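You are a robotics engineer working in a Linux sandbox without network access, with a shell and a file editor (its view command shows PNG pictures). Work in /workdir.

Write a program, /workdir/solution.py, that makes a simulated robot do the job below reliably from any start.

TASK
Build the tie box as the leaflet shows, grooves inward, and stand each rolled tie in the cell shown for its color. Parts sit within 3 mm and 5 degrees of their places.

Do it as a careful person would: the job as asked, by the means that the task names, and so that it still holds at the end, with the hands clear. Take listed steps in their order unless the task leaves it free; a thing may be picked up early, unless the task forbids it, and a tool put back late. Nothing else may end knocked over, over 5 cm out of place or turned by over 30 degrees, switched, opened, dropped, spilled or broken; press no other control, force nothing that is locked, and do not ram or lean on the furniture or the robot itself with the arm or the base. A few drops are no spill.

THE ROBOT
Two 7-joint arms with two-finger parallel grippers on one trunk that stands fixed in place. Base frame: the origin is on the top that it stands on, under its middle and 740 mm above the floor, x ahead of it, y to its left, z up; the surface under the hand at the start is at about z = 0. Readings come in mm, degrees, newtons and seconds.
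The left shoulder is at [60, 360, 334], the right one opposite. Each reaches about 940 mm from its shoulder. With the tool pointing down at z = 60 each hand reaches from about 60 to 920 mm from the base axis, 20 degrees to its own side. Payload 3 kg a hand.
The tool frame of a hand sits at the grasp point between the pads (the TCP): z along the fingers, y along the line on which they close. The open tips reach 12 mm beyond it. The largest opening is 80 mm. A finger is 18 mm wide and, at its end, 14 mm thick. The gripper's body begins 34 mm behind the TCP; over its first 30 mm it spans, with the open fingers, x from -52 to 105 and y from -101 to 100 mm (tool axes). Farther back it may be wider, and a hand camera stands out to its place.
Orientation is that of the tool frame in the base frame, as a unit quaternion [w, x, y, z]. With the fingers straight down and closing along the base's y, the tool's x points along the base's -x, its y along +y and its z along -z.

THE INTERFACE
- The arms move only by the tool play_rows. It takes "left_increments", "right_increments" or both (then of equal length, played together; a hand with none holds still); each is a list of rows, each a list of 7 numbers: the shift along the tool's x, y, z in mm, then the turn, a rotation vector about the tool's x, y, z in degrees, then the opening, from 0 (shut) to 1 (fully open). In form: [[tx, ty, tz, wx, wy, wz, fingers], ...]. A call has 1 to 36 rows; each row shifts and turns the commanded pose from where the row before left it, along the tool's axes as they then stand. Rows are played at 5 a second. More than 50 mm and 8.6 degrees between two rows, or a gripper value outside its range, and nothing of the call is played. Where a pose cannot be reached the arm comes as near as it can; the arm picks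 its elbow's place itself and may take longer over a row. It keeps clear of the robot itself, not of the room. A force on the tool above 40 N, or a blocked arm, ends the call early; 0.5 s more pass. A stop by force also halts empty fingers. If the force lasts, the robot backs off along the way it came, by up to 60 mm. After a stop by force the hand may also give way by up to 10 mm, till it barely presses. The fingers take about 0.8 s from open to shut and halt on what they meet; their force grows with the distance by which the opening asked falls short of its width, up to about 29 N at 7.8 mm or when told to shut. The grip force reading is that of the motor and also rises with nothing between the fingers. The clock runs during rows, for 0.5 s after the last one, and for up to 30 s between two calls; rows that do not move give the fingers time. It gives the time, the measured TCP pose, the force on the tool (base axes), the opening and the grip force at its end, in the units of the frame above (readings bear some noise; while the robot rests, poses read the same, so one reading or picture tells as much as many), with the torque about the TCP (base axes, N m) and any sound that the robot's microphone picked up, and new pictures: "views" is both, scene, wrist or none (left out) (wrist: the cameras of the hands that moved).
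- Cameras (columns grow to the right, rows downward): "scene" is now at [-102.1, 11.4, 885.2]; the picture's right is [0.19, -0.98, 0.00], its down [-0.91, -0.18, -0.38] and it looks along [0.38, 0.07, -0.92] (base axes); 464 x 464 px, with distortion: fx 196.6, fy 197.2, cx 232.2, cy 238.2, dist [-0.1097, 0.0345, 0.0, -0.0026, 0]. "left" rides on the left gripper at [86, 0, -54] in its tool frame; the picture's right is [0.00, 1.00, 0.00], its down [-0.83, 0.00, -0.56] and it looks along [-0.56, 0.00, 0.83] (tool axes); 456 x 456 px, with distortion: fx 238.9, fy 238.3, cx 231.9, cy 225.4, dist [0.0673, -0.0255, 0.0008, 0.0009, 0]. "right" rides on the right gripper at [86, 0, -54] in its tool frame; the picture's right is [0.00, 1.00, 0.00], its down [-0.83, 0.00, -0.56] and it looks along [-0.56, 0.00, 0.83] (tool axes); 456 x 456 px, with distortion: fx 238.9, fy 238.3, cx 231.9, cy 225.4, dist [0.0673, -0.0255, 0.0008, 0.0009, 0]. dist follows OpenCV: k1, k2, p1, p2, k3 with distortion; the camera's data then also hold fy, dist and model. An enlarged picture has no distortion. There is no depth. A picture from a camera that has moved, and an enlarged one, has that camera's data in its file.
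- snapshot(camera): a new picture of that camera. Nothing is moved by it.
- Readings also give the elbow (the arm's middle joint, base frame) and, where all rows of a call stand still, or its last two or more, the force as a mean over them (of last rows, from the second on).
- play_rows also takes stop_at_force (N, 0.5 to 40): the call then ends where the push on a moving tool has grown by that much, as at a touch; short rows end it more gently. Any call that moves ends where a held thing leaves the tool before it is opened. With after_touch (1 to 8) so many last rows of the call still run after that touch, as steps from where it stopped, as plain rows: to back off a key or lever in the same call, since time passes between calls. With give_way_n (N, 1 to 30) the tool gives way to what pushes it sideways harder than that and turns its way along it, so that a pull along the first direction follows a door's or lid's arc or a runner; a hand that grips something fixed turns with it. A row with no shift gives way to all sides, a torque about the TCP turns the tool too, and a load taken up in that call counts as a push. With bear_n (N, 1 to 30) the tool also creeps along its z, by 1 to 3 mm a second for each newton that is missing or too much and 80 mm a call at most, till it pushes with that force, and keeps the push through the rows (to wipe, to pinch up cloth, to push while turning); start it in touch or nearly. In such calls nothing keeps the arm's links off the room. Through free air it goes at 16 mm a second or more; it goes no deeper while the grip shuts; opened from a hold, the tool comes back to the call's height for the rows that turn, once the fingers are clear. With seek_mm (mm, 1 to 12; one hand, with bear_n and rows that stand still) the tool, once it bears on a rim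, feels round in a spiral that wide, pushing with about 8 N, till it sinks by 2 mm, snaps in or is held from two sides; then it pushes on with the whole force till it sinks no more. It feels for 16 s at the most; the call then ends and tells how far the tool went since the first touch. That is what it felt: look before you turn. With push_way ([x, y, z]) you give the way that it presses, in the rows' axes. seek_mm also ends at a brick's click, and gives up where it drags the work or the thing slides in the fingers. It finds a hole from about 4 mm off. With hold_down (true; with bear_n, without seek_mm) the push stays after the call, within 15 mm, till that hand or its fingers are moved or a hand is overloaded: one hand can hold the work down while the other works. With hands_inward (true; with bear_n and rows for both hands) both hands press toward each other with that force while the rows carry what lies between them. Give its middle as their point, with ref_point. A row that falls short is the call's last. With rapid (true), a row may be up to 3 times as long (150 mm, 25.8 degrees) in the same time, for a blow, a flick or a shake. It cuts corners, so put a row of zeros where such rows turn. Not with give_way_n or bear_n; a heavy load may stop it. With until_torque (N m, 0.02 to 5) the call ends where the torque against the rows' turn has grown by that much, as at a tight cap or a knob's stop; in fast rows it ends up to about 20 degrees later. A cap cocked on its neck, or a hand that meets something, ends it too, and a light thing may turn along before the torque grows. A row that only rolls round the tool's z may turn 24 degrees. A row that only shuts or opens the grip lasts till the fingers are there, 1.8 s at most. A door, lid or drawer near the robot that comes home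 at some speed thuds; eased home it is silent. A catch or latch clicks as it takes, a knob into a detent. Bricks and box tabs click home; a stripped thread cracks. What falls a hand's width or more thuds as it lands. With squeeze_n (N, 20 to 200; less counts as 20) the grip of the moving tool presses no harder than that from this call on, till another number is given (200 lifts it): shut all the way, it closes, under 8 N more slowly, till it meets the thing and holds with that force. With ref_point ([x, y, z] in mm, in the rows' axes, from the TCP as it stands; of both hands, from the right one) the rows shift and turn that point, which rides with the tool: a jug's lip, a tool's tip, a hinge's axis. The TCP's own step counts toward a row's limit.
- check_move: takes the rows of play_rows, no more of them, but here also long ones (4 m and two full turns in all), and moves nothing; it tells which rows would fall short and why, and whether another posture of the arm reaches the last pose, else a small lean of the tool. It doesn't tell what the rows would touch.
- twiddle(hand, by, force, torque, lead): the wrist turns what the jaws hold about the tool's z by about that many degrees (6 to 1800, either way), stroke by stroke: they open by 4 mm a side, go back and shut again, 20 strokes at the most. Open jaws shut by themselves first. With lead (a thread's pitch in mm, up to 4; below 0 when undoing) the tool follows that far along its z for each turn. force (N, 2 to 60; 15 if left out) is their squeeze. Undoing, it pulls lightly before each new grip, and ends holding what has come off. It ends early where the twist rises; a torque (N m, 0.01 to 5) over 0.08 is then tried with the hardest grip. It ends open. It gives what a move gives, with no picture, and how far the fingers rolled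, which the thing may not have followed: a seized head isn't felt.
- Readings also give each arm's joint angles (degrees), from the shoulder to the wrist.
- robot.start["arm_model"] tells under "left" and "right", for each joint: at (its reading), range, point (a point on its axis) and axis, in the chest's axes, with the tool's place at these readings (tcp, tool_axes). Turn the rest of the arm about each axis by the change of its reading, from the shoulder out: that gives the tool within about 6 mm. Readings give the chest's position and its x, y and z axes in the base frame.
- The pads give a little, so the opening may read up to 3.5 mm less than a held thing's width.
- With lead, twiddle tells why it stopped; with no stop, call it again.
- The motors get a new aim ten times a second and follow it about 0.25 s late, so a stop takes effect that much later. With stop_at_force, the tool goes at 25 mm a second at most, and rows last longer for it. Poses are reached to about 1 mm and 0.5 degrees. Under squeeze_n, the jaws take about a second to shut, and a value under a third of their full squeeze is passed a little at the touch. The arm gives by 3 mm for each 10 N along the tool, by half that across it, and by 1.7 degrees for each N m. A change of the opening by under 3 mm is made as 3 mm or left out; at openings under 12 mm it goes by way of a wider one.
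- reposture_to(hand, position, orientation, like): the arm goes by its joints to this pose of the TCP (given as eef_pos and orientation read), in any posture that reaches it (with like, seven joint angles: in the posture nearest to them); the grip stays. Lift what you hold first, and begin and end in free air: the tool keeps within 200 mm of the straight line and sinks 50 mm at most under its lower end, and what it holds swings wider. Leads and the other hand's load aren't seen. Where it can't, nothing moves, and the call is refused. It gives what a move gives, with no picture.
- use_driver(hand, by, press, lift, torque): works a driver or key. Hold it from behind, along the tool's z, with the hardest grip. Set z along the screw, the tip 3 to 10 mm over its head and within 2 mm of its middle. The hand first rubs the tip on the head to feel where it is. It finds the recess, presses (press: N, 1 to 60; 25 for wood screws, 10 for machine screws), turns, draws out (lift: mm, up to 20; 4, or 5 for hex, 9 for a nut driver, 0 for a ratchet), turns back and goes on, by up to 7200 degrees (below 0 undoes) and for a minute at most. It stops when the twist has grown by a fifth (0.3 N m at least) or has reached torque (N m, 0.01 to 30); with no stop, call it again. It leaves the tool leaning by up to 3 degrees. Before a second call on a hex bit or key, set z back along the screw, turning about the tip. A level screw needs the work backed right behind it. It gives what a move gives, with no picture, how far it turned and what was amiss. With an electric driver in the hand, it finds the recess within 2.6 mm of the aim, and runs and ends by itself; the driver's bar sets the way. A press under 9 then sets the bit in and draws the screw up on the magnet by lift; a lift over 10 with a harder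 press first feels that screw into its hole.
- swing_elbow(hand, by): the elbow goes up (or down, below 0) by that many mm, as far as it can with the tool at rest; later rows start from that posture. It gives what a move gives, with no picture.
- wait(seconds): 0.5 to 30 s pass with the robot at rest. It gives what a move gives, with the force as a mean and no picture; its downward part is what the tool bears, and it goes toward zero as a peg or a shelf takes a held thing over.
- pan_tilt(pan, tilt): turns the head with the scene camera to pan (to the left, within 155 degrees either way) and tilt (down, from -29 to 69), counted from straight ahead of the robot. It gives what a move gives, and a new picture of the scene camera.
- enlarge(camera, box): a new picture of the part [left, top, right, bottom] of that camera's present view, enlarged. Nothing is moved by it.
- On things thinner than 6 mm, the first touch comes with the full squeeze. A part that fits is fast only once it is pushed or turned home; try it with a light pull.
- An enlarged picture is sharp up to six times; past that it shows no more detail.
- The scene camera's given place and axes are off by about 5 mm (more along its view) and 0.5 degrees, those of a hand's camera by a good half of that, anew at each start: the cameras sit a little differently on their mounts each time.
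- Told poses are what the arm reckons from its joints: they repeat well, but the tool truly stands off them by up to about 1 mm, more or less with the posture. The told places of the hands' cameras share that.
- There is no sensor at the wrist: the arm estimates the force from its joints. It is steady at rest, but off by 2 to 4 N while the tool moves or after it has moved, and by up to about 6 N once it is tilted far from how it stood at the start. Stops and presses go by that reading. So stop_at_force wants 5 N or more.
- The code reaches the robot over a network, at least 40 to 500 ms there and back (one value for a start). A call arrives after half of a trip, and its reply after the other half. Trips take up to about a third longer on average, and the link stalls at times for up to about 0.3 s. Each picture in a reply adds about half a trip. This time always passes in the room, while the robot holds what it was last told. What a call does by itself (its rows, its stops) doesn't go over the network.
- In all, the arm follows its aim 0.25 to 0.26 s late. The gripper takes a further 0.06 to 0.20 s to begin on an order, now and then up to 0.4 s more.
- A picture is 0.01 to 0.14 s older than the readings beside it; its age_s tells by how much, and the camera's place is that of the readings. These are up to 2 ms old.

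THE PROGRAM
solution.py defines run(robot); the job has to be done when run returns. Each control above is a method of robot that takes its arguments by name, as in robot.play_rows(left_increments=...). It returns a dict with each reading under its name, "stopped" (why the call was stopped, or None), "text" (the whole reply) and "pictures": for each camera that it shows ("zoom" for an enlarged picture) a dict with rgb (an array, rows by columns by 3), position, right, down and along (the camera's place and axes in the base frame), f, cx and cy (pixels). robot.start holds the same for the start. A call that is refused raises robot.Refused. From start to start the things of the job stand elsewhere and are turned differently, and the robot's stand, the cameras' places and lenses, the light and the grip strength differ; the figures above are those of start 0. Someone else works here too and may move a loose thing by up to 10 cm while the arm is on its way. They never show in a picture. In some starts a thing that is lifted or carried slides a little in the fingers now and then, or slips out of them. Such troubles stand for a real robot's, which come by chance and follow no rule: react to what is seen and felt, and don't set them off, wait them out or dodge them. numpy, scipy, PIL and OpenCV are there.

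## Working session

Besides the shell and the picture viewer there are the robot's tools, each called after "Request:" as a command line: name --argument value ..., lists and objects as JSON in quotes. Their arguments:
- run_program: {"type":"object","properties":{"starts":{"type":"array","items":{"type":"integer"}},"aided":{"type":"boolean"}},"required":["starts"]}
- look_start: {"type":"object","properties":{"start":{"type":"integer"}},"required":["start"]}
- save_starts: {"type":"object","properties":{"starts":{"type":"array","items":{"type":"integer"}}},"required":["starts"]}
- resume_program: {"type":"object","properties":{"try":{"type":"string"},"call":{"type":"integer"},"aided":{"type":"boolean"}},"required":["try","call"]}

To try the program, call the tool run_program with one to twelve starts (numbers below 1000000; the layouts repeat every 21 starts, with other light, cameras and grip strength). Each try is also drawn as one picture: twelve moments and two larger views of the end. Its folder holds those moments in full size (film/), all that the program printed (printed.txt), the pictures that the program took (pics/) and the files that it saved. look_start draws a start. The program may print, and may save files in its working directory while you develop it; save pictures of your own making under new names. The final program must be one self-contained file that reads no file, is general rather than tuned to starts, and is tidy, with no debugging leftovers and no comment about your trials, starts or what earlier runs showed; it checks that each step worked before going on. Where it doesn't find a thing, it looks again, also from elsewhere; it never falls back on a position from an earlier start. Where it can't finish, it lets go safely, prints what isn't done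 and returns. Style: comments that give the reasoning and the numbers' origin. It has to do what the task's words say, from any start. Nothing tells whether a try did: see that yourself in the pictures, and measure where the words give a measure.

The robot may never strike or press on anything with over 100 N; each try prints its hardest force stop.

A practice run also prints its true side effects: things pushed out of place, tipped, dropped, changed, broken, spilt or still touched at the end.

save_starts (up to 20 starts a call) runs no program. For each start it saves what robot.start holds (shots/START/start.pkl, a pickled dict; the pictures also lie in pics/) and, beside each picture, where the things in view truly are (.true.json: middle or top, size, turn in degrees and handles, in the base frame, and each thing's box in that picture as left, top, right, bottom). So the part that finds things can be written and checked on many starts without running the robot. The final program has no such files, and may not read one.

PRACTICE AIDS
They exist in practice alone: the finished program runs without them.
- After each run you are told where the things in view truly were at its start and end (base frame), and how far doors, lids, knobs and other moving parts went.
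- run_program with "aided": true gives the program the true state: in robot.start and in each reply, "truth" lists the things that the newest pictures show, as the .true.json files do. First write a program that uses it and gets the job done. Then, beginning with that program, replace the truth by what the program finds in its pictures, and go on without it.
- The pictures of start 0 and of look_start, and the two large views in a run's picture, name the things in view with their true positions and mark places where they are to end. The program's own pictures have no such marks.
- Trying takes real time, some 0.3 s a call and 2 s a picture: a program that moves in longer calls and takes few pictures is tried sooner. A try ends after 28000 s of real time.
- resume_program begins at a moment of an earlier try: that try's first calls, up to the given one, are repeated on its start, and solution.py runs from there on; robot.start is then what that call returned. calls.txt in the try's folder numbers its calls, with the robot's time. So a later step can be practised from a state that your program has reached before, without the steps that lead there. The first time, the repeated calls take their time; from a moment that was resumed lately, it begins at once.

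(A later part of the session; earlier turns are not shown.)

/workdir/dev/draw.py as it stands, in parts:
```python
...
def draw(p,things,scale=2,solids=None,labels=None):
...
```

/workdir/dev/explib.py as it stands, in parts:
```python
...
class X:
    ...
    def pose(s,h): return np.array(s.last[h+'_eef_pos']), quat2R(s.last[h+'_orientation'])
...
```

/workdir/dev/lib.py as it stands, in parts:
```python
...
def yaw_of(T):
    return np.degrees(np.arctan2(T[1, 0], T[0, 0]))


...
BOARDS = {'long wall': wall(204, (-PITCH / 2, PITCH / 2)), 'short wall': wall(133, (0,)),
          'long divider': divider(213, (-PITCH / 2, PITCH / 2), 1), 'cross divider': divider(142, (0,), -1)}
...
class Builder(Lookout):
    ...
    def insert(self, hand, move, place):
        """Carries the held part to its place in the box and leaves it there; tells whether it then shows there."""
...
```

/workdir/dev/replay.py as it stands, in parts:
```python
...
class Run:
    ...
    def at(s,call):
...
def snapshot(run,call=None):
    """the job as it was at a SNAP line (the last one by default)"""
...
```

```bash
cd /workdir && cat src/f_plan.py src/g_look.py
```

```text
# ---------------------------------------------------------------------------------------------- planning

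LET_GO = 6               # how much wider than a part the jaws open to leave it
HANDOVER_OPENING = 26    # leaves 8 mm to each side of a board that the other hand holds
HANDS_APART = 82         # along that board, which leaves 36 mm between the grippers


def turned(T, angles):
    return [T @ upright(0, 0, 0, angle) for angle in angles]


def same_poses(shape, pose):
    """The poses in which the part looks and serves the same as in this one."""
    if shape.round:
        return turned(pose, range(0, 360, 15))
    return turned(pose, (0, 180) if shape.half[1] < 3 else (0,))    # dividers have no inner side


def most_like(shape, pose, other):
    """The one of them that is turned most like the other pose."""
    return min(same_poses(shape, pose), key=lambda same: norm(difference(other, same)[3:]))


@functools.cache
def grips(shape):
    """Ways to hold a part, best first: (cost, pose of the tool in the part's frame).

    The hand may lean about the line on which it closes, so the pads still lie flat; that lets it reach beside
    the mast and close to its own shoulder.  At a positive lean the camera's side is the higher one.
    """
    found = []
    for lean in 0, 10, 20, 30, 40, 50, -10, -18:
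        cost = abs(lean) * (.8 if lean > 0 else 1.5) + max(lean - 30, 0)
        # A board creeps between the pads unless they lie on it with all their corners.
        height = shape.height - (10 if shape.long else 9 - 6 * np.sin(np.radians(abs(lean))))
        if shape.round:
            places = [(0, 0, 0)]
        elif shape is POST:
            places = [(0, 0, yaw) for yaw in range(0, 360, 90)]
        else:
            # A board's end is measured best straight below the camera, and has to be in its view.
            below = (rot(1, lean) @ CAMERA)[0]
            ends = np.arange(86, 30, -14)
            places = [(.4 * abs(end - below) + .5 * max(abs(shape.half[0] - end) - 20, 0), side * (end - shape.half[0]), 90 - 90 * side)
                      for end in np.r_[ends, ends[0] + 14] for side in (1, -1)
                      if (end * np.cos(np.radians(lean)) < CAMERA[0] + 1 if lean >= 0 else end < 80)]
        found += [(cost + more, frame((x, 0, height), rot(2, yaw) @ FINGERS_DOWN @ rot(1, lean))) for more, x, yaw in places]
    return sorted((grip for grip in found if (shape.hull[0].distance(apply(grip[1], GRIPPER[:, :3])) > GRIPPER[:, 3]).all()),
                  key=lambda grip: grip[0])


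def rescue_grips(shape):
    """More ways to hold a part, for one that has fallen.

    A board that leans is taken by its faces, askew if need be, and swings into line as the jaws shut.  One that lies
    is taken by its edges, where that leaves room for the other hand to take it over.
    A post or tie is taken from the side and turned about the line on which the jaws close.  The gripper clears the
    table at leans from -45 to 74 degrees, so one grip serves for a quarter turn; the last ones only lay it down anew.
    """
    if not shape.long:
        top = shape.height - 13
        return [(cost, frame((0, 0, height), rot(2, yaw) @ FINGERS_DOWN @ rot(1, lean)) @ frame((0, 0, -5 if shape is POST else -1)))
                for cost, lean, height in ((20, 68, top), (30, 62, top), (30, -40, top), (40, -45, top), (50, 74, top), (40, 45, top),
                                           (170, 90, shape.half[2]), (170, -90, shape.half[2]), (180, 90, 10), (180, -90, 10),
                                           (190, 115, 13), (190, 138, 13), (190, -112, 13))
                for yaw in range(0, 360, 360 if shape.round else 90)]
    found, last = [], shape.half[0] - 12
    for x, yaw, lean in itertools.product(np.linspace(-last, last, round(last / 8)), (0, 180), (0, -15, 15, 30)):
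        cost, R = 20 + abs(lean) + abs(x) / 5, rot(2, yaw) @ rot(1, lean)
        found += [(cost + abs(roll) + 3 * up, frame((x, 0, shape.height - 9 + up), rot(0, roll + 180) @ R))
                  for roll in (0, -25, 25) for up in (0, 11)]
        if HANDS_APART - abs(x) < last:
            found += [(cost + 30, frame((x, face * (13.7 + abs(lean) / 12 - shape.half[1]), shape.half[2]), rot(0, 90 * face) @ R))
                      for face in (1, -1)]
    return found


def span(shape, grip):
    """The part's width between the pads."""
    return 2 * np.abs(grip[:3, 1]).round() @ shape.half


def by_edges(shape, grip):
    return shape.long and span(shape, grip) > shape.thickness


def opening(shape, grip):
    """How far the jaws open to take a part; the boards stand too close in the rack for more."""
    askew = np.sqrt(max(1 - np.abs(grip[:3, 1]).max() ** 2, 0))
    return span(shape, grip) + (7 if span(shape, grip) < 10 else 14) + 26 * askew


def load_spheres(shape, pose):
    """Spheres that hold a part at that pose."""
    radius = max(13, shape.half[1] * 1.25)
    xs = np.linspace(-1, 1, int(shape.half[0] / 10) + 1) * (shape.half[0] - 8) if shape.long else [0]
    centres = apply(pose, lattice(xs, [0], np.linspace(radius - 4, shape.height + 4 - radius, 3)))
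    return np.c_[centres, np.full(len(centres), radius)]


def best_way(space, shape, pose, grip, limit, lift=None):
    """The best way down to a part at that pose, or at one that serves the same, followed by that pose."""
    lift = lift or (shape.height + 14 if shape.long else 55)    # a board has to clear the tops of the others
    best = np.inf, None, None, pose
    for same in same_poses(shape, pose):
        best = min(best, (*space.way_down(same @ grip, lift, min(limit, best[0])), same), key=lambda way: way[0])
    return best


class Move:
    """A plan to carry a part: the hand, its grip, the poses from and to, and the ways down to both."""

    def __init__(self, cost=np.inf, hand=None, grip=None, source=None, target=None, pick=None, place=None):
        self.cost, self.hand, self.grip, self.source, self.target = cost, hand, grip, source, target
        self.pick, self.place = pick, place


class Table:
    """What stands where, and how the arms can get at it."""

    def __init__(self, hands):
        self.hands = hands
        self.things = []
        self.room = []         # the walls
        self.kept_free = []    # spots where a hand will need room, so that nothing should be put down near them

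    def other(self, hand):
        return self.hands[1 - self.hands.index(hand)]

    def solids(self, *but):
        return [solid for thing in self.things if thing not in but for solid in thing.solids]

    def hiders(self, *but):
        """The same with what the hands hold."""
        return self.solids(*but) + [solid.moved(hand.pose @ hand.in_hand) for hand in self.hands
                                    if hand.held and hand.held not in but for solid in hand.held.shape.hull]

    def space(self, hand, width, but=(), load=None, other=None):
        """The space for one arm while the other stands at rest, or as the spheres `other` tell."""
        idle = self.other(hand)
        top = block((-300, 1000), (-1000, 1000), (-50, 0))
        return Space(hand.arm, self.hiders(hand.held, *but) + [top], MAST + idle.arm.preserve() + self.room,
                     idle.spheres(idle.rest) if other is None else other, width, load)

    def plan(self, thing, targets, but=()):
        """The best move of the thing to each of the targets, as if the things `but` were not there."""
        shape, moves = thing.shape, [Move() for _ in targets]
        for hand in self.hands:
            for cost, grip in grips(shape):
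                if cost + 5 >= max(move.cost for move in moves):
                    break
                taking, leaving = (self.space(hand, width, [thing, *but]) for width in (opening(shape, grip), span(shape, grip) + LET_GO))
                pick = best_way(taking, shape, thing.pose, grip, max(move.cost for move in moves) - cost)
                for i, target in enumerate(targets):
                    if cost + pick[0] + 5 < moves[i].cost:
                        place = best_way(leaving, shape, target, grip, moves[i].cost - cost - pick[0],
                                         92 if shape.round else 72 if shape.long else 55)
                        if cost + pick[0] + place[0] < moves[i].cost:
                            moves[i] = Move(cost + pick[0] + place[0], hand, grip, pick[3], place[3], pick[1:3], place[1:3])
        return moves

    def approach(self, grasps, width, but, lift=55, onward=np.eye(4)[None]):
        """The easiest of the tool poses `grasps`, given as (cost, pose), from which the arm can follow the stages `onward`.

        Returns the hand (or None), the pose and the way down to it.
        """
        best = np.inf, None, None, (None, None)
        for hand in self.hands:
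            space = self.space(hand, width, but)
            for cost, grasp in grasps:
                if cost + 5 < best[0]:
                    more, *way = space.way_down(grasp, lift, best[0] - cost)
                    if cost + more < best[0]:
                        path = hand.arm.follow(way[0], onward @ grasp)
                        if hand.arm.slack(path).min() > 0 and space.arm_gap(path).min() > ARM_GAP:
                            best = cost + more, hand, grasp, way
        return best[1:]


# The leaflet's steps 2 to 6: the places in the base's frame, all with the grooves inward.
STEPS = [
    ('corner post', [upright(x * PEG[0], y * PEG[1], FLOOR, yaw) for x, y, yaw in ((-1, -1, 0), (1, -1, 90), (1, 1, 180), (-1, 1, 270))]),
    ('long wall', [upright(0, -PEG[1], FLOOR, 0), upright(0, PEG[1], FLOOR, 180)]),
    ('short wall', [upright(PEG[0], 0, FLOOR, 90), upright(-PEG[0], 0, FLOOR, 270)]),
    ('long divider', [upright(0, 0, FLOOR)]),
    ('cross divider', [upright(x * PITCH / 2, 0, FLOOR, 90) for x in (-1, 1)])]
# Steps 7 and 8: the back row of cells, then the front row.
CELLS = [upright(x * PITCH, y * PITCH / 2, FLOOR) for y in (1, -1) for x in (-1, 0, 1)]


# ---------------------------------------------------------------------------------------------- looking about

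# Where the scene camera cannot see: behind the arms, before the shoulders, round the mast and beside the arms' feet.
BEHIND_ARMS = [(150, 570), (200, -600)]
BLIND_SPOTS = [(190, -440), (100, 0), (200, 420), (0, -100), (0, 100), (60, -240), (60, 240), (480, -300), (400, 60)] + BEHIND_ARMS


class Lookout(Table):
    """Moves the arms about and keeps the poses of all things up to date."""

    def __init__(self, robot):
        super().__init__([Hand(robot, name) for name in ('left', 'right')])
        self.robot, self.scene = robot, Camera(robot, 'scene')
        self.base = self.rack = self.leaflet = None
        self.rack_home = None    # where the rack stood at first
        self.on_table = self.bare = True    # on the grid: the table, and where nothing unknown lies on it
        self.doubts = []    # spots where something may stand that was not seen well
        self.leads = []     # (how likely, spot) where a part may lie that has fallen
        self.deadline = robot.start['t'] + 4500    # the seventeen parts take about 1000 s without mishaps

    def named(self, name):
        return [thing for thing in self.things if thing.name == name]

    def mask(self, picture, hand=None, tool=None):
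        """Notes in the picture what parts of the robot may be in view."""
        picture.screens = [(solid, 6) for solid in MAST + self.hands[0].arm.foot() + self.hands[1].arm.foot()]
        picture.spheres = np.vstack([h.spheres(h.q)[:14 if h is hand else None] for h in self.hands]) + (0, 0, 0, 8)
        if hand:
            picture.screens += [(solid.moved(tool), 1.5) for solid in hand_blocks(hand.width)]
        return picture

    def shoot(self, hand=None, points=None):
        """A picture of the points by the hand's camera, or by the scene camera."""
        if max(h.time for h in self.hands) > self.deadline:    # every search and retry passes here
            raise TimeoutError('it takes too long')
        picture = (hand or self.scene).shoot(points)
        return self.mask(picture, hand, hand and hand.pose)

    def share_seen(self, picture, points, *but):
        ahead = (points - picture.eye) @ picture.pose[:3, 2] > 15
        return np.mean(ahead & picture.inside(picture.pixels(points)) & ~covered(picture, points, self.hiders(*but), 0))

    def go(self, hand, q):
        """Brings the arm to the posture q."""
        if hand.posture is not q:
            idle, load = self.other(hand), hand.held and load_spheres(hand.held.shape, hand.in_hand)
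            space = self.space(hand, hand.width, (), load, idle.spheres(idle.q))
            hand.trail = hand.trail * (not space.free_line(hand.q, hand.rest, ARM_GAP, 10)) + [hand.q]
            path = space.route(hand.q, q) or space.route_back(hand.trail, q)
            if not path:
                hand.refuse(q, 'no way is free')
            for posture in path:
                hand.reposture(posture)
                hand.trail.append(posture)
            hand.posture = q
            hand.settle()

    def travel(self, hand, q):
        """The same after the other arm has got out of the way."""
        self.go(self.other(hand), self.other(hand).rest)
        self.go(hand, q)

    def viewpoints(self, hands, points, distance, but=(), slant=0):
        """Where the hands' cameras see the points from, about `slant` off the vertical: (cost, hand, posture, tool pose)."""
        # The fingers leave the view free from -9 to 51 degrees off the tool's z.
        centre, found = CAMERA + distance * rot(1, -21)[:, 2], []
        for hand in hands:
            space, view = self.space(hand, hand.width), copy.copy(hand.camera.view)
            for yaw, lean, roll in itertools.product(range(0, 360, 30), (21, 0, 45), (0, -25, 25)):
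                R = rot(2, yaw) @ FINGERS_DOWN @ rot(1, lean) @ rot(0, roll)
                T = frame(points.mean(0) - R @ centre, R)
                if (lean == 21 or not roll) and space.hand_gap(T) > 35 and space.tool_spheres(T, False)[0][:, 2].min() > 125:
                    view.pose = T @ hand.mount
                    cost = (150 * (1 - self.share_seen(self.mask(view, hand, T), points, *but))
                            + .8 * abs(np.hypot(lean - 21, roll) - slant) * (2 if slant else 1)
                            + 25 * (self.other(hand).posture is not self.other(hand).rest))
                    found += [(cost + more, hand, q, T) for more, q in space.best_postures(T, 1, hand.q)]
        if not found:
            raise Trouble('no camera gets a view')
        return sorted(found, key=lambda option: option[0])

    def go_and_see(self, points, distance, but=(), rank=0):
        """Brings the hand that sees the points best to its viewpoint, or to a later choice, and returns that hand."""
        options = self.viewpoints(self.hands, points, distance, but)
        _, hand, q, _ = options[3 * rank % len(options)]
        self.travel(hand, q)
< truncated lines 279-304 >
...           found = score > .4 and norm(pose[:3, 3] - thing.pose[:3, 3]) < reach
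        else:
            origin = level(thing.pose @ thing.shape.middle, thing.pose[2, 3])
            shape = together([thing], origin)
            tries = sorted((search(picture, shape, pose, (reach, reach, 0, 0, 0, turn), solids) for pose in turned(origin, turns)),
                           key=lambda result: -result[0])
            # The height is known, but left as free as the camera's own is unsure.
            pose, score, length = max((fit([picture], shape, pose, (5, 5, .5, 0, 0, turn), solids) for _, pose in tries[:4]),
                                      key=lambda result: result[1] * result[2])
            pose, found = level(pose, origin[2, 3]) @ inv(origin) @ thing.pose, score > .6 and length > 100
        log('  locate', thing.name, '%.2f' % score, found, pose[:2, 3], difference(thing.pose, pose)[[0, 1, 5]])  #D
        if found:
            thing.pose = pose
        return found

    def confirm(self, hand, thing):
        """Measures a part from just above it, and checks which way round it is.  If it is not there, it is searched for."""
        if thing.shape.round and thing.fallen:    # its spiral does not show
            return True
        picture = self.shoot(hand, thing.corners(25))
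        turns = (0,) if thing.fallen or thing.shape is not POST else range(0, 360, 90)
        if not self.locate(picture, thing, 5, turns, 1 if thing in self.racked() else 4):
            self.forget(thing)
            return False
        if thing.shape is POST and top_shows(picture, thing.pose, self.hiders(thing)) < 0:
            log('FLIPPED')  #D
            thing.pose = POST.turned_over(thing.pose, POST_END_FOR_END)
        return True

    def look_closely(self, hand, thing, reach):
        """Measures a standing part in an enlargement, however it is turned."""
        picture = self.shoot(hand, thing.corners(reach + 6))
        return self.locate(picture, thing, reach, range(0, 360, 30), 15)

    def spare(self):
        """The parts that are not in the box yet."""
        return [thing for thing in self.things if thing.name in KIT and thing.seat is None]

    def loose(self):
        """The ties and posts among them that stand upright."""
        return [thing for thing in self.spare() if thing.name in LOOSE and not thing.fallen]

    def missing(self):
        held = [hand.held.name for hand in self.hands if hand.held]
        return [name for name, (_, count) in KIT.items() if len(self.named(name)) + held.count(name) < count]

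    def forget(self, thing):
        """Gives up what was known of a part's pose, so that it is searched for."""
        self.things.remove(thing)
        self.leads.append((1, thing.spot))

    def take_stock(self, hand, pictures):
        """Checks the ties and posts that these pictures show, forgets those that are gone and finds missing ones."""
        evidence = Evidence(pictures)
        for thing in self.loose():
            top = apply(thing.pose, core(thing.shape.half[0], [thing.shape.height + .5]))
            picture = max(pictures, key=lambda picture: self.share_seen(picture, top, thing))
            blur = norm(top[0] - picture.eye) / picture.f    # mm per pixel
            if self.share_seen(picture, top, thing) < 1 or blur > (1 if hand else 2.5):
                continue
            if hand:
                there = self.locate(picture, thing, 6)
            else:
                there = evidence.best(thing.shape, norm(GRID - thing.spot) < 7, frame((0, 0, thing.pose[2, 3])))[0] > .6
            if not there and not self.look_closely(hand, thing, 16):
                self.things.remove(thing)
                self.doubts.append(thing.spot)
        evidence.explain(self.hiders())
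        for name in self.missing():
            shape, allowed = KIT[name][0], self.on_table
            for _ in range(7 * (name in LOOSE)):
                room = np.min([solid.distance(np.dstack([GRID, np.full(GRID.shape[:2], 10)])) for solid in self.solids()], 0)
                score, pose = evidence.best(shape, allowed & (room > shape.half[0] - 6))
                if score < .56 or name not in self.missing():
                    break
                thing = Thing(name, shape, pose)
                if self.look_closely(hand, thing, 16 if shape.round else 10):
                    self.things.append(thing)
                    evidence.explain(thing.solids)
                else:
                    self.doubts.append(thing.spot)
                    allowed = allowed & (norm(GRID - thing.spot) > 30)
        for name in self.missing():
            self.leads.append(evidence.patch(KIT[name][0].marks[0][0], self.on_table))
        if not hand:
            table, seen = evidence.level('table', 0)
            self.bare = self.on_table & (cv2.blur(seen - table, (5, 5)) < .7)

    def look_for_fallen(self, spot):
        """Finds missing parts round the spot, however they lie: roughly from two sides, then closely from three."""
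        wide, options = [], self.viewpoints(self.hands, ring(circle(110, 8) + spot, [20]), 330, slant=25)
        for hand, picture in self.views(options, 2, ring(circle(210, 8) + spot, [20])):
            self.take_stock(hand, [picture])    # it may stand upright, and it may have hit others
            wide.append(picture)
        for name in self.missing():
            shape = KIT[name][0]
            score, poses = find_anyhow(wide, shape, self.things, self.on_table, spot, 170)
            thing = Thing(name, shape, poses[0])
            log('FALLEN?', name, spot, '%.2f' % score, thing.spot, 'tilt %.0f' % tilt_of(thing.pose))  #D
            if score > (.05 if shape.long else .15):    # among the other boards, little of a board stands out
                options = self.viewpoints(self.hands, thing.corners(), 200 + shape.size / 2, slant=25)
                close = [picture for _, picture in self.views(options, 3, thing.corners(35))]
                score, poses = find_anyhow(close + wide, shape, self.things, self.on_table, thing.spot, 50)
                thing.pose = measure_anyhow(close, shape, poses, self.hiders())
                log('FALLEN', name, '%.2f' % score, thing.pose is not None and ((thing.pose @ shape.middle)[:3, 3], thing.pose[2, :3], yaw_of(thing.pose)))  #D
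                if thing.pose is not None and score > (.35 if shape.round else 0):
                    self.things.append(thing)

    def follow_leads(self):
        """Looks for missing parts at the likeliest spots, once at each."""
        followed = []
        while self.missing() and len(followed) < 5 and max([lead[0] for lead in self.leads], default=0) > .4:
            followed.append(max(self.leads, key=lambda lead: lead[0])[1])
            try:
                self.look_for_fallen(followed[-1])
            finally:
                self.leads = [lead for lead in self.leads if norm(lead[1] - followed).min() > 60]

    def park(self):
        """Brings both arms to where they hide the least from the scene camera."""
        self.travel(self.hands[0], self.hands[1].rest)

    def overview(self):
        """Three enlargements of the scene camera that together show the table."""
        self.park()
        return [self.shoot(None, lattice((-60, 600), (y - 270, y + 270), (0, 75))) for y in (-380, 70, 500)]

    def search_table(self):
        """Looks for missing parts: where one was lost, from above, then with the hands' cameras, from two sides if need be."""
        self.follow_leads()
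        for rank in range(2):
            if self.missing():
                self.take_stock(None, self.overview())
            for spot in self.doubts[-4:] + BLIND_SPOTS:
                if self.missing():
                    hand = self.go_and_see(ring(circle(35, 8) + spot, [30]), 270, rank=rank)
                    self.take_stock(hand, [self.shoot(hand)])
            self.follow_leads()
        self.doubts, self.leads = [], []
        if self.missing():
            raise Trouble('cannot find: ' + ', '.join(self.missing()))

    def wide_view(self, spot):
        return self.shoot(self.go_and_see(ring(circle(110, 8) + spot, [60]), 380))

    @staticmethod
    def search_moved(pictures, things, pose):
        """Finds things again that have been moved as one, by up to 130 mm; returns where `pose` has gone with them."""
        turns = list(np.arange(-40, 41, 4) + yaw_of(pose))
        return Evidence(pictures).best(together(things, pose), norm(GRID - pose[:2, 3]) < 130, turns=turns)[1]

    def withdraw(self):
        """Brings the hands up and back, away from whatever may stand on the table."""
        for hand in self.hands:
            x, y, z = hand.pose[:3, 3]
            hand.move(raised(hand.pose, 40), frame((min(x, x / 2 + 280), y, max(z, 390)), hand.pose[:3, :3]), step=45)

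    def map_table(self, whole, tiles):
        """Finds the table's edges, the can, the leaflet, the base and the rack in the scene camera's pictures."""
        self.things, evidence = [], Evidence([whole])
        green = cv2.blur(evidence.level('table', 0)[0], (9, 9)) > .8
        xs, ys = GRID[green.sum(1) > 25, 0, 0], GRID[0, green.sum(0) > 25, 1]
        # The table is 820 mm deep and 1400 mm wide.  It stands against the back wall and 200 mm from the wall on the right.
        back, right = min(xs[-1], xs[0] + 810), max(ys[0], ys[-1] - 1400)
        self.on_table = ((GRID > (xs[0], right)) & (GRID < (back, ys[-1]))).all(-1)
        self.room = OUT_OF_BOUNDS + [block((back, 2000), (-2000, 2000), (-100, 1500)),
                                     block((-900, 2000), (-2000, right - 170), (-100, 1500))]
        log('table', xs[0], xs[-1], ys[0], ys[-1])  #D
        score, pose = evidence.best(CAN, self.on_table)
        if score > .55:
            self.things.append(Thing('spray can', CAN, pose))
        evidence, allowed = Evidence(tiles), self.on_table
        for name, shape in ('leaflet', LEAFLET), ('base', BASE), ('rack', RACK):
            pose = evidence.best(shape, allowed)[1]
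            self.things.append(Thing(name, shape, pose))
            evidence.explain([solid.moved(pose) for solid in shape.blocks])
            allowed = allowed & (norm(GRID - pose[:2, 3]) > 100)
        self.leaflet, self.base, self.rack = self.things[-3:]
        self.things += [Thing(name, BOARDS[name], self.rack.pose @ T) for name, T in RACKED]

    def survey(self):
        """Finds what stands on the table, apart from the ties and posts, and calibrates the cameras on the base."""
        tiles, whole = self.overview(), self.shoot()
        self.map_table(whole, tiles)
        for hand in self.hands:
            options = self.viewpoints([hand], apply(self.base.pose, ring(rectangle(104, 68), [FLOOR])), 250, [self.base])
            pictures = [picture for _, picture in self.views(options, 4, self.base.corners(25))]
            calibrate(hand.camera, pictures, self.base, self.solids(self.base), [3] * 3 + [.4] * 3, (15, 15, .3, .03, .03, 3))
        # Brass reflects less blue than the wood does on the far side.
        blues = [np.mean([picture.sample(tints(picture), picture.pixels(apply(pose, PLATE)))[:, 1] for picture in pictures])
                 for pose in turned(self.base.pose, (0, 180))]
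        measured = turned(self.base.pose, (0, 180))[np.argmin(blues)]
        calibrate(self.scene, tiles[1:2], self.base, self.solids(self.base), [6] * 3 + [.6] * 3, [.01] * 6)
        for picture in tiles + [whole]:
            picture.pose = picture.told @ self.scene.correction
        for spot in [None] + BEHIND_ARMS + [self.rack.spot]:    # an arm may hide the rack from the scene camera
            tiles += [] if spot is None else [self.wide_view(spot)]
            self.map_table(whole, tiles)
            self.base.pose = measured
            if self.look_at_rack():
                self.rack_home = self.rack.pose
                return
        raise Trouble('cannot find the rack')

    def racked(self):
        return [thing for thing in self.things if thing.name in BOARDS and thing.seat is None
                and self.rack.solids[0].distance(thing.pose[:3, 3]) < 0]

    def put_rack(self, pose):
        shift = pose @ inv(self.rack.pose)
        for thing in self.racked() + [self.rack]:
            thing.pose = shift @ thing.pose

    def find_rack(self, picture, reach, turn):
        """Measures the rack by the boards in it; tells whether that worked."""
        boards = self.racked()
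        shape, solids = together(boards, self.rack.pose), self.hiders(*boards)
        pose = search(picture, shape, self.rack.pose, (reach, reach, 0, 0, 0, turn), solids)[1]
        pose, share, _ = fit([picture], shape, pose, (5, 5, 0, 0, 0, 2), solids)
        log('rack', share, difference(self.rack.pose, pose))  #D
        if share > .6:
            self.put_rack(pose)
        return share > .6

    def look_at_rack(self):
        hand = self.go_and_see(self.rack.corners(), 330, self.racked() + [self.rack])
        return self.find_rack(self.shoot(hand, self.rack.corners(30)), 26, 6)

    def search_rack(self):
        """Finds the rack after it has been moved, or else concludes that the boards have left it."""
        before = self.rack.pose
        self.put_rack(self.search_moved([self.wide_view(self.rack.spot)] + self.overview(), self.racked(), before))
        if not self.look_at_rack():
            self.put_rack(before)
            for thing in self.racked():
                self.forget(thing)

    def read_leaflet(self):
        """The colours that the leaflet's view from above shows in the cells."""
        spots = np.array([PLAN_SCALE * ring(circle(16, 12) + cell[:2, 3], [0]) for cell in CELLS])
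        known = np.array([COLOURS[colour][:2] for colour in TIES])
        known -= known.mean(0)
        for attempt in range(4):
            plan = self.leaflet.pose @ PLAN
            hand = self.go_and_see(apply(plan, spots.mean(1)), 260, [self.leaflet], attempt - 1) if attempt else self.park()
            picture = self.shoot(hand, apply(plan, lattice((-130, 130), (-70, 70), [0])))
            solids = self.hiders(self.leaflet)
            pose = search(picture, LEAFLET, self.leaflet.pose, (20, 20, 0, 0, 0, 4), solids)[1]
            pose, share, _ = fit([picture], LEAFLET, pose, (8, 8, 6, 1, 1, 3), solids)
            seen = np.median(picture.sample(tints(picture), picture.pixels(apply(pose @ PLAN, spots)))[..., :2], 1)
            seen -= seen.mean(0)    # print is paler than silk, so only the pattern of the colours is compared
            order = linear_sum_assignment(-seen @ known.T)[1]
            log('leaflet', share, (seen * known[order]).sum() / norm(seen.ravel()) / norm(known.ravel()), order, difference(self.leaflet.pose, pose))  #D
            if share > .6 and (seen * known[order]).sum() > .9 * norm(seen.ravel()) * norm(known.ravel()):
                return [list(TIES)[i] for i in order]
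        raise Trouble('cannot read the leaflet')
```

```bash
cd /workdir && cat > tmp/s41.py <<'E'
import sys; sys.path.insert(0,'/workdir/dev')
from replay import *
j=snapshot('042_start41',256)
for t in j.things: print(t.name,t.pose[:3,3].round(1),round(yaw_of(t.pose)))
print(j.rack_home[:3,3])
r=Run('042_start41')
ims=[]
for c in (54,66):
    jj,h,p=r.at(c)
    ims.append(draw(p,[t for t in (j.things if c==66 else jj.things) if t.name in BOARDS],1.5))
cv2.imwrite('/workdir/tmp/s41.png',np.hstack(ims))
E
python tmp/s41.py; cat dev/draw.py; grep -n 'rack' runs/042_start20/log.txt | head -20; grep -n '^rack' runs/041_start20/log.txt | head
```

```text
spray can [ 580. -344.    0.] 0
leaflet [464. 248.   0.] -90
base [291.7 106.1   0. ] -88
rack [ 58.1 413.2   0. ] 154
cross divider [104.6 510.6   8. ] 154
cross divider [ 89.1 478.1   8. ] 154
short wall [ 73.6 445.7   8. ] 154
short wall [ 58.1 413.2   8. ] 154
long divider [ 42.6 380.7   8. ] 154
long wall [ 27.1 348.2   8. ] 154
long wall [ 11.6 315.7   8. ] 154
blue tie [ 402.  -126.5    0. ] 0
yellow tie [ 62.5 -96.5   0. ] 0
green tie [ 255. -172.    0.] 0
purple tie [107.5   1.5   0. ] 0
white tie [389.5 331.    0. ] 0
red tie [ 399.5 -260.5    0. ] -150
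corner post [215.6 213.   18. ] -88
corner post [221.9  -4.3  18. ] 2
corner post [361.8 216.6  18. ] -180
corner post [367.6  -0.8  18. ] 91
[ 58.12 413.17   0.  ]
from lib import *
def draw(p,things,scale=2,solids=None,labels=None):
    im=cv2.resize(np.clip(p.rgb[...,::-1]*1.3,0,255).astype(np.uint8),None,fx=scale,fy=scale,interpolation=cv2.INTER_CUBIC)
    for i,t in enumerate(things):
        others=[s for o in things if o is not t for s in o.solids] if solids is None else solids
        pts,_=visible_edges(p,t.shape,t.pose,others,3)
        for u,v in (p.pixels(apply(t.pose,pts))+.5)*scale-.5: cv2.circle(im,(int(round(u)),int(round(v))),0 if scale<2 else 1,(255,255,0),-1)
        if len(pts) and labels:
            u,v=p.pixels(t.pose[:3,3])*scale; cv2.putText(im,labels[i],(int(u),int(v)+10),0,.45,(0,255,255),1)
    return im
def grid(ims,cols,out='/workdir/tmp/m.png'):
    h=max(i.shape[0] for i in ims); w=max(i.shape[1] for i in ims)
    ims=[np.pad(i,((0,h-i.shape[0]),(0,w-i.shape[1]),(0,0))) for i in ims]
    while len(ims)%cols: ims.append(0*ims[0])
    cv2.imwrite(out,np.vstack([np.hstack(ims[i:i+cols]) for i in range(0,len(ims),cols)]))
39:rack 0.18892508143322476 [ 11.1  -10.39  -0.     0.     0.    -3.15]
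45:rack 0.9711042311661506 [ 3.44  1.35  0.    0.    0.   -1.39]
401:===== shift rack [  6.95  39.39   0.     0.    -0.   -20.  ] ('left', array([167.55, 680.26,  48.  ]), array([-78.18,  -3.8 ,   7.19, 167.23,   1.67,  16.54, -98.  ]))
407:rack 0.9630512514898689 [ 0.13 -0.24  0.    0.    0.   -0.02]
417:rack 0.920824295010846 [-6.4  -0.27  0.    0.    0.    0.46]
424:rack 0.8721058434399118 [ 0.58 -0.47  0.   -0.    0.    0.1 ]
496:rack 0.8616666666666667 [-0.46  0.21 -0.   -0.    0.   -0.14]
561:rack 0.9758149316508938 [ 0.3   0.14 -0.    0.    0.    0.19]
641:rack 0.934322033898305 [-0.21 -0.39  0.   -0.   -0.    0.07]
770:rack 0.9843400447427293 [ 0.1   0.08  0.   -0.   -0.   -0.02]
830:rack 0.9722222222222222 [ 0.44  0.24 -0.    0.   -0.   -0.17]
900:rack 1.0 [ 0.77  0.14 -0.    0.    0.    0.01]
39:rack 0.20087815587266739 [ 24.64 -12.26  -0.     0.    -0.    -5.95]
45:rack 0.9721362229102167 [ 3.46  1.57  0.    0.    0.   -1.39]
532:rack 0.9683313032886723 [ 0.3  -0.55  0.   -0.   -0.    0.02]
599:rack 0.9285714285714286 [ 0.06 -0.27  0.   -0.   -0.   -0.04]
677:rack 0.9668141592920354 [ 0.25 -0.18  0.   -0.   -0.   -0.01]
745:rack 0.9280575539568345 [-0.49 -0.08  0.   -0.   -0.    0.11]
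818:rack 0.995 [-0.37  0.17  0.   -0.   -0.    0.04]
913:rack 0.9640522875816994 [-0.16  0.25 -0.    0.    0.    0.02]
943:rack 0.5973154362416108 [-0.35  0.19 -0.    0.   -0.   -0.05]
953:rack 0.5641025641025641 [-1.89 -2.96 -0.   -0.   -0.    1.19]Traceback (most recent call last):
  File "/workdir/tmp/s41.py", line 9, in <module>
    jj,h,p=r.at(c)
           ~~~~^^^
  File "/workdir/dev/replay.py", line 21, in at
    d=s.st[call]; r=R(); r.start=s.start; j=Job(r); p=Picture(load(d['file']),green=s.green(d['hand'] or 'scene')); p.pose=d['pose']; p.told=d['told']; p.spheres=d['spheres']
                                            ~~~^^^
  File "/workdir/dev/lib.py", line 2525, in __init__
    self.mishaps = Trouble, robot.Refused, ValueError    # the last comes from a fit or a choice that has nothing to go by
                            ^^^^^^^^^^^^^
AttributeError: 'R' object has no attribute 'Refused'
```

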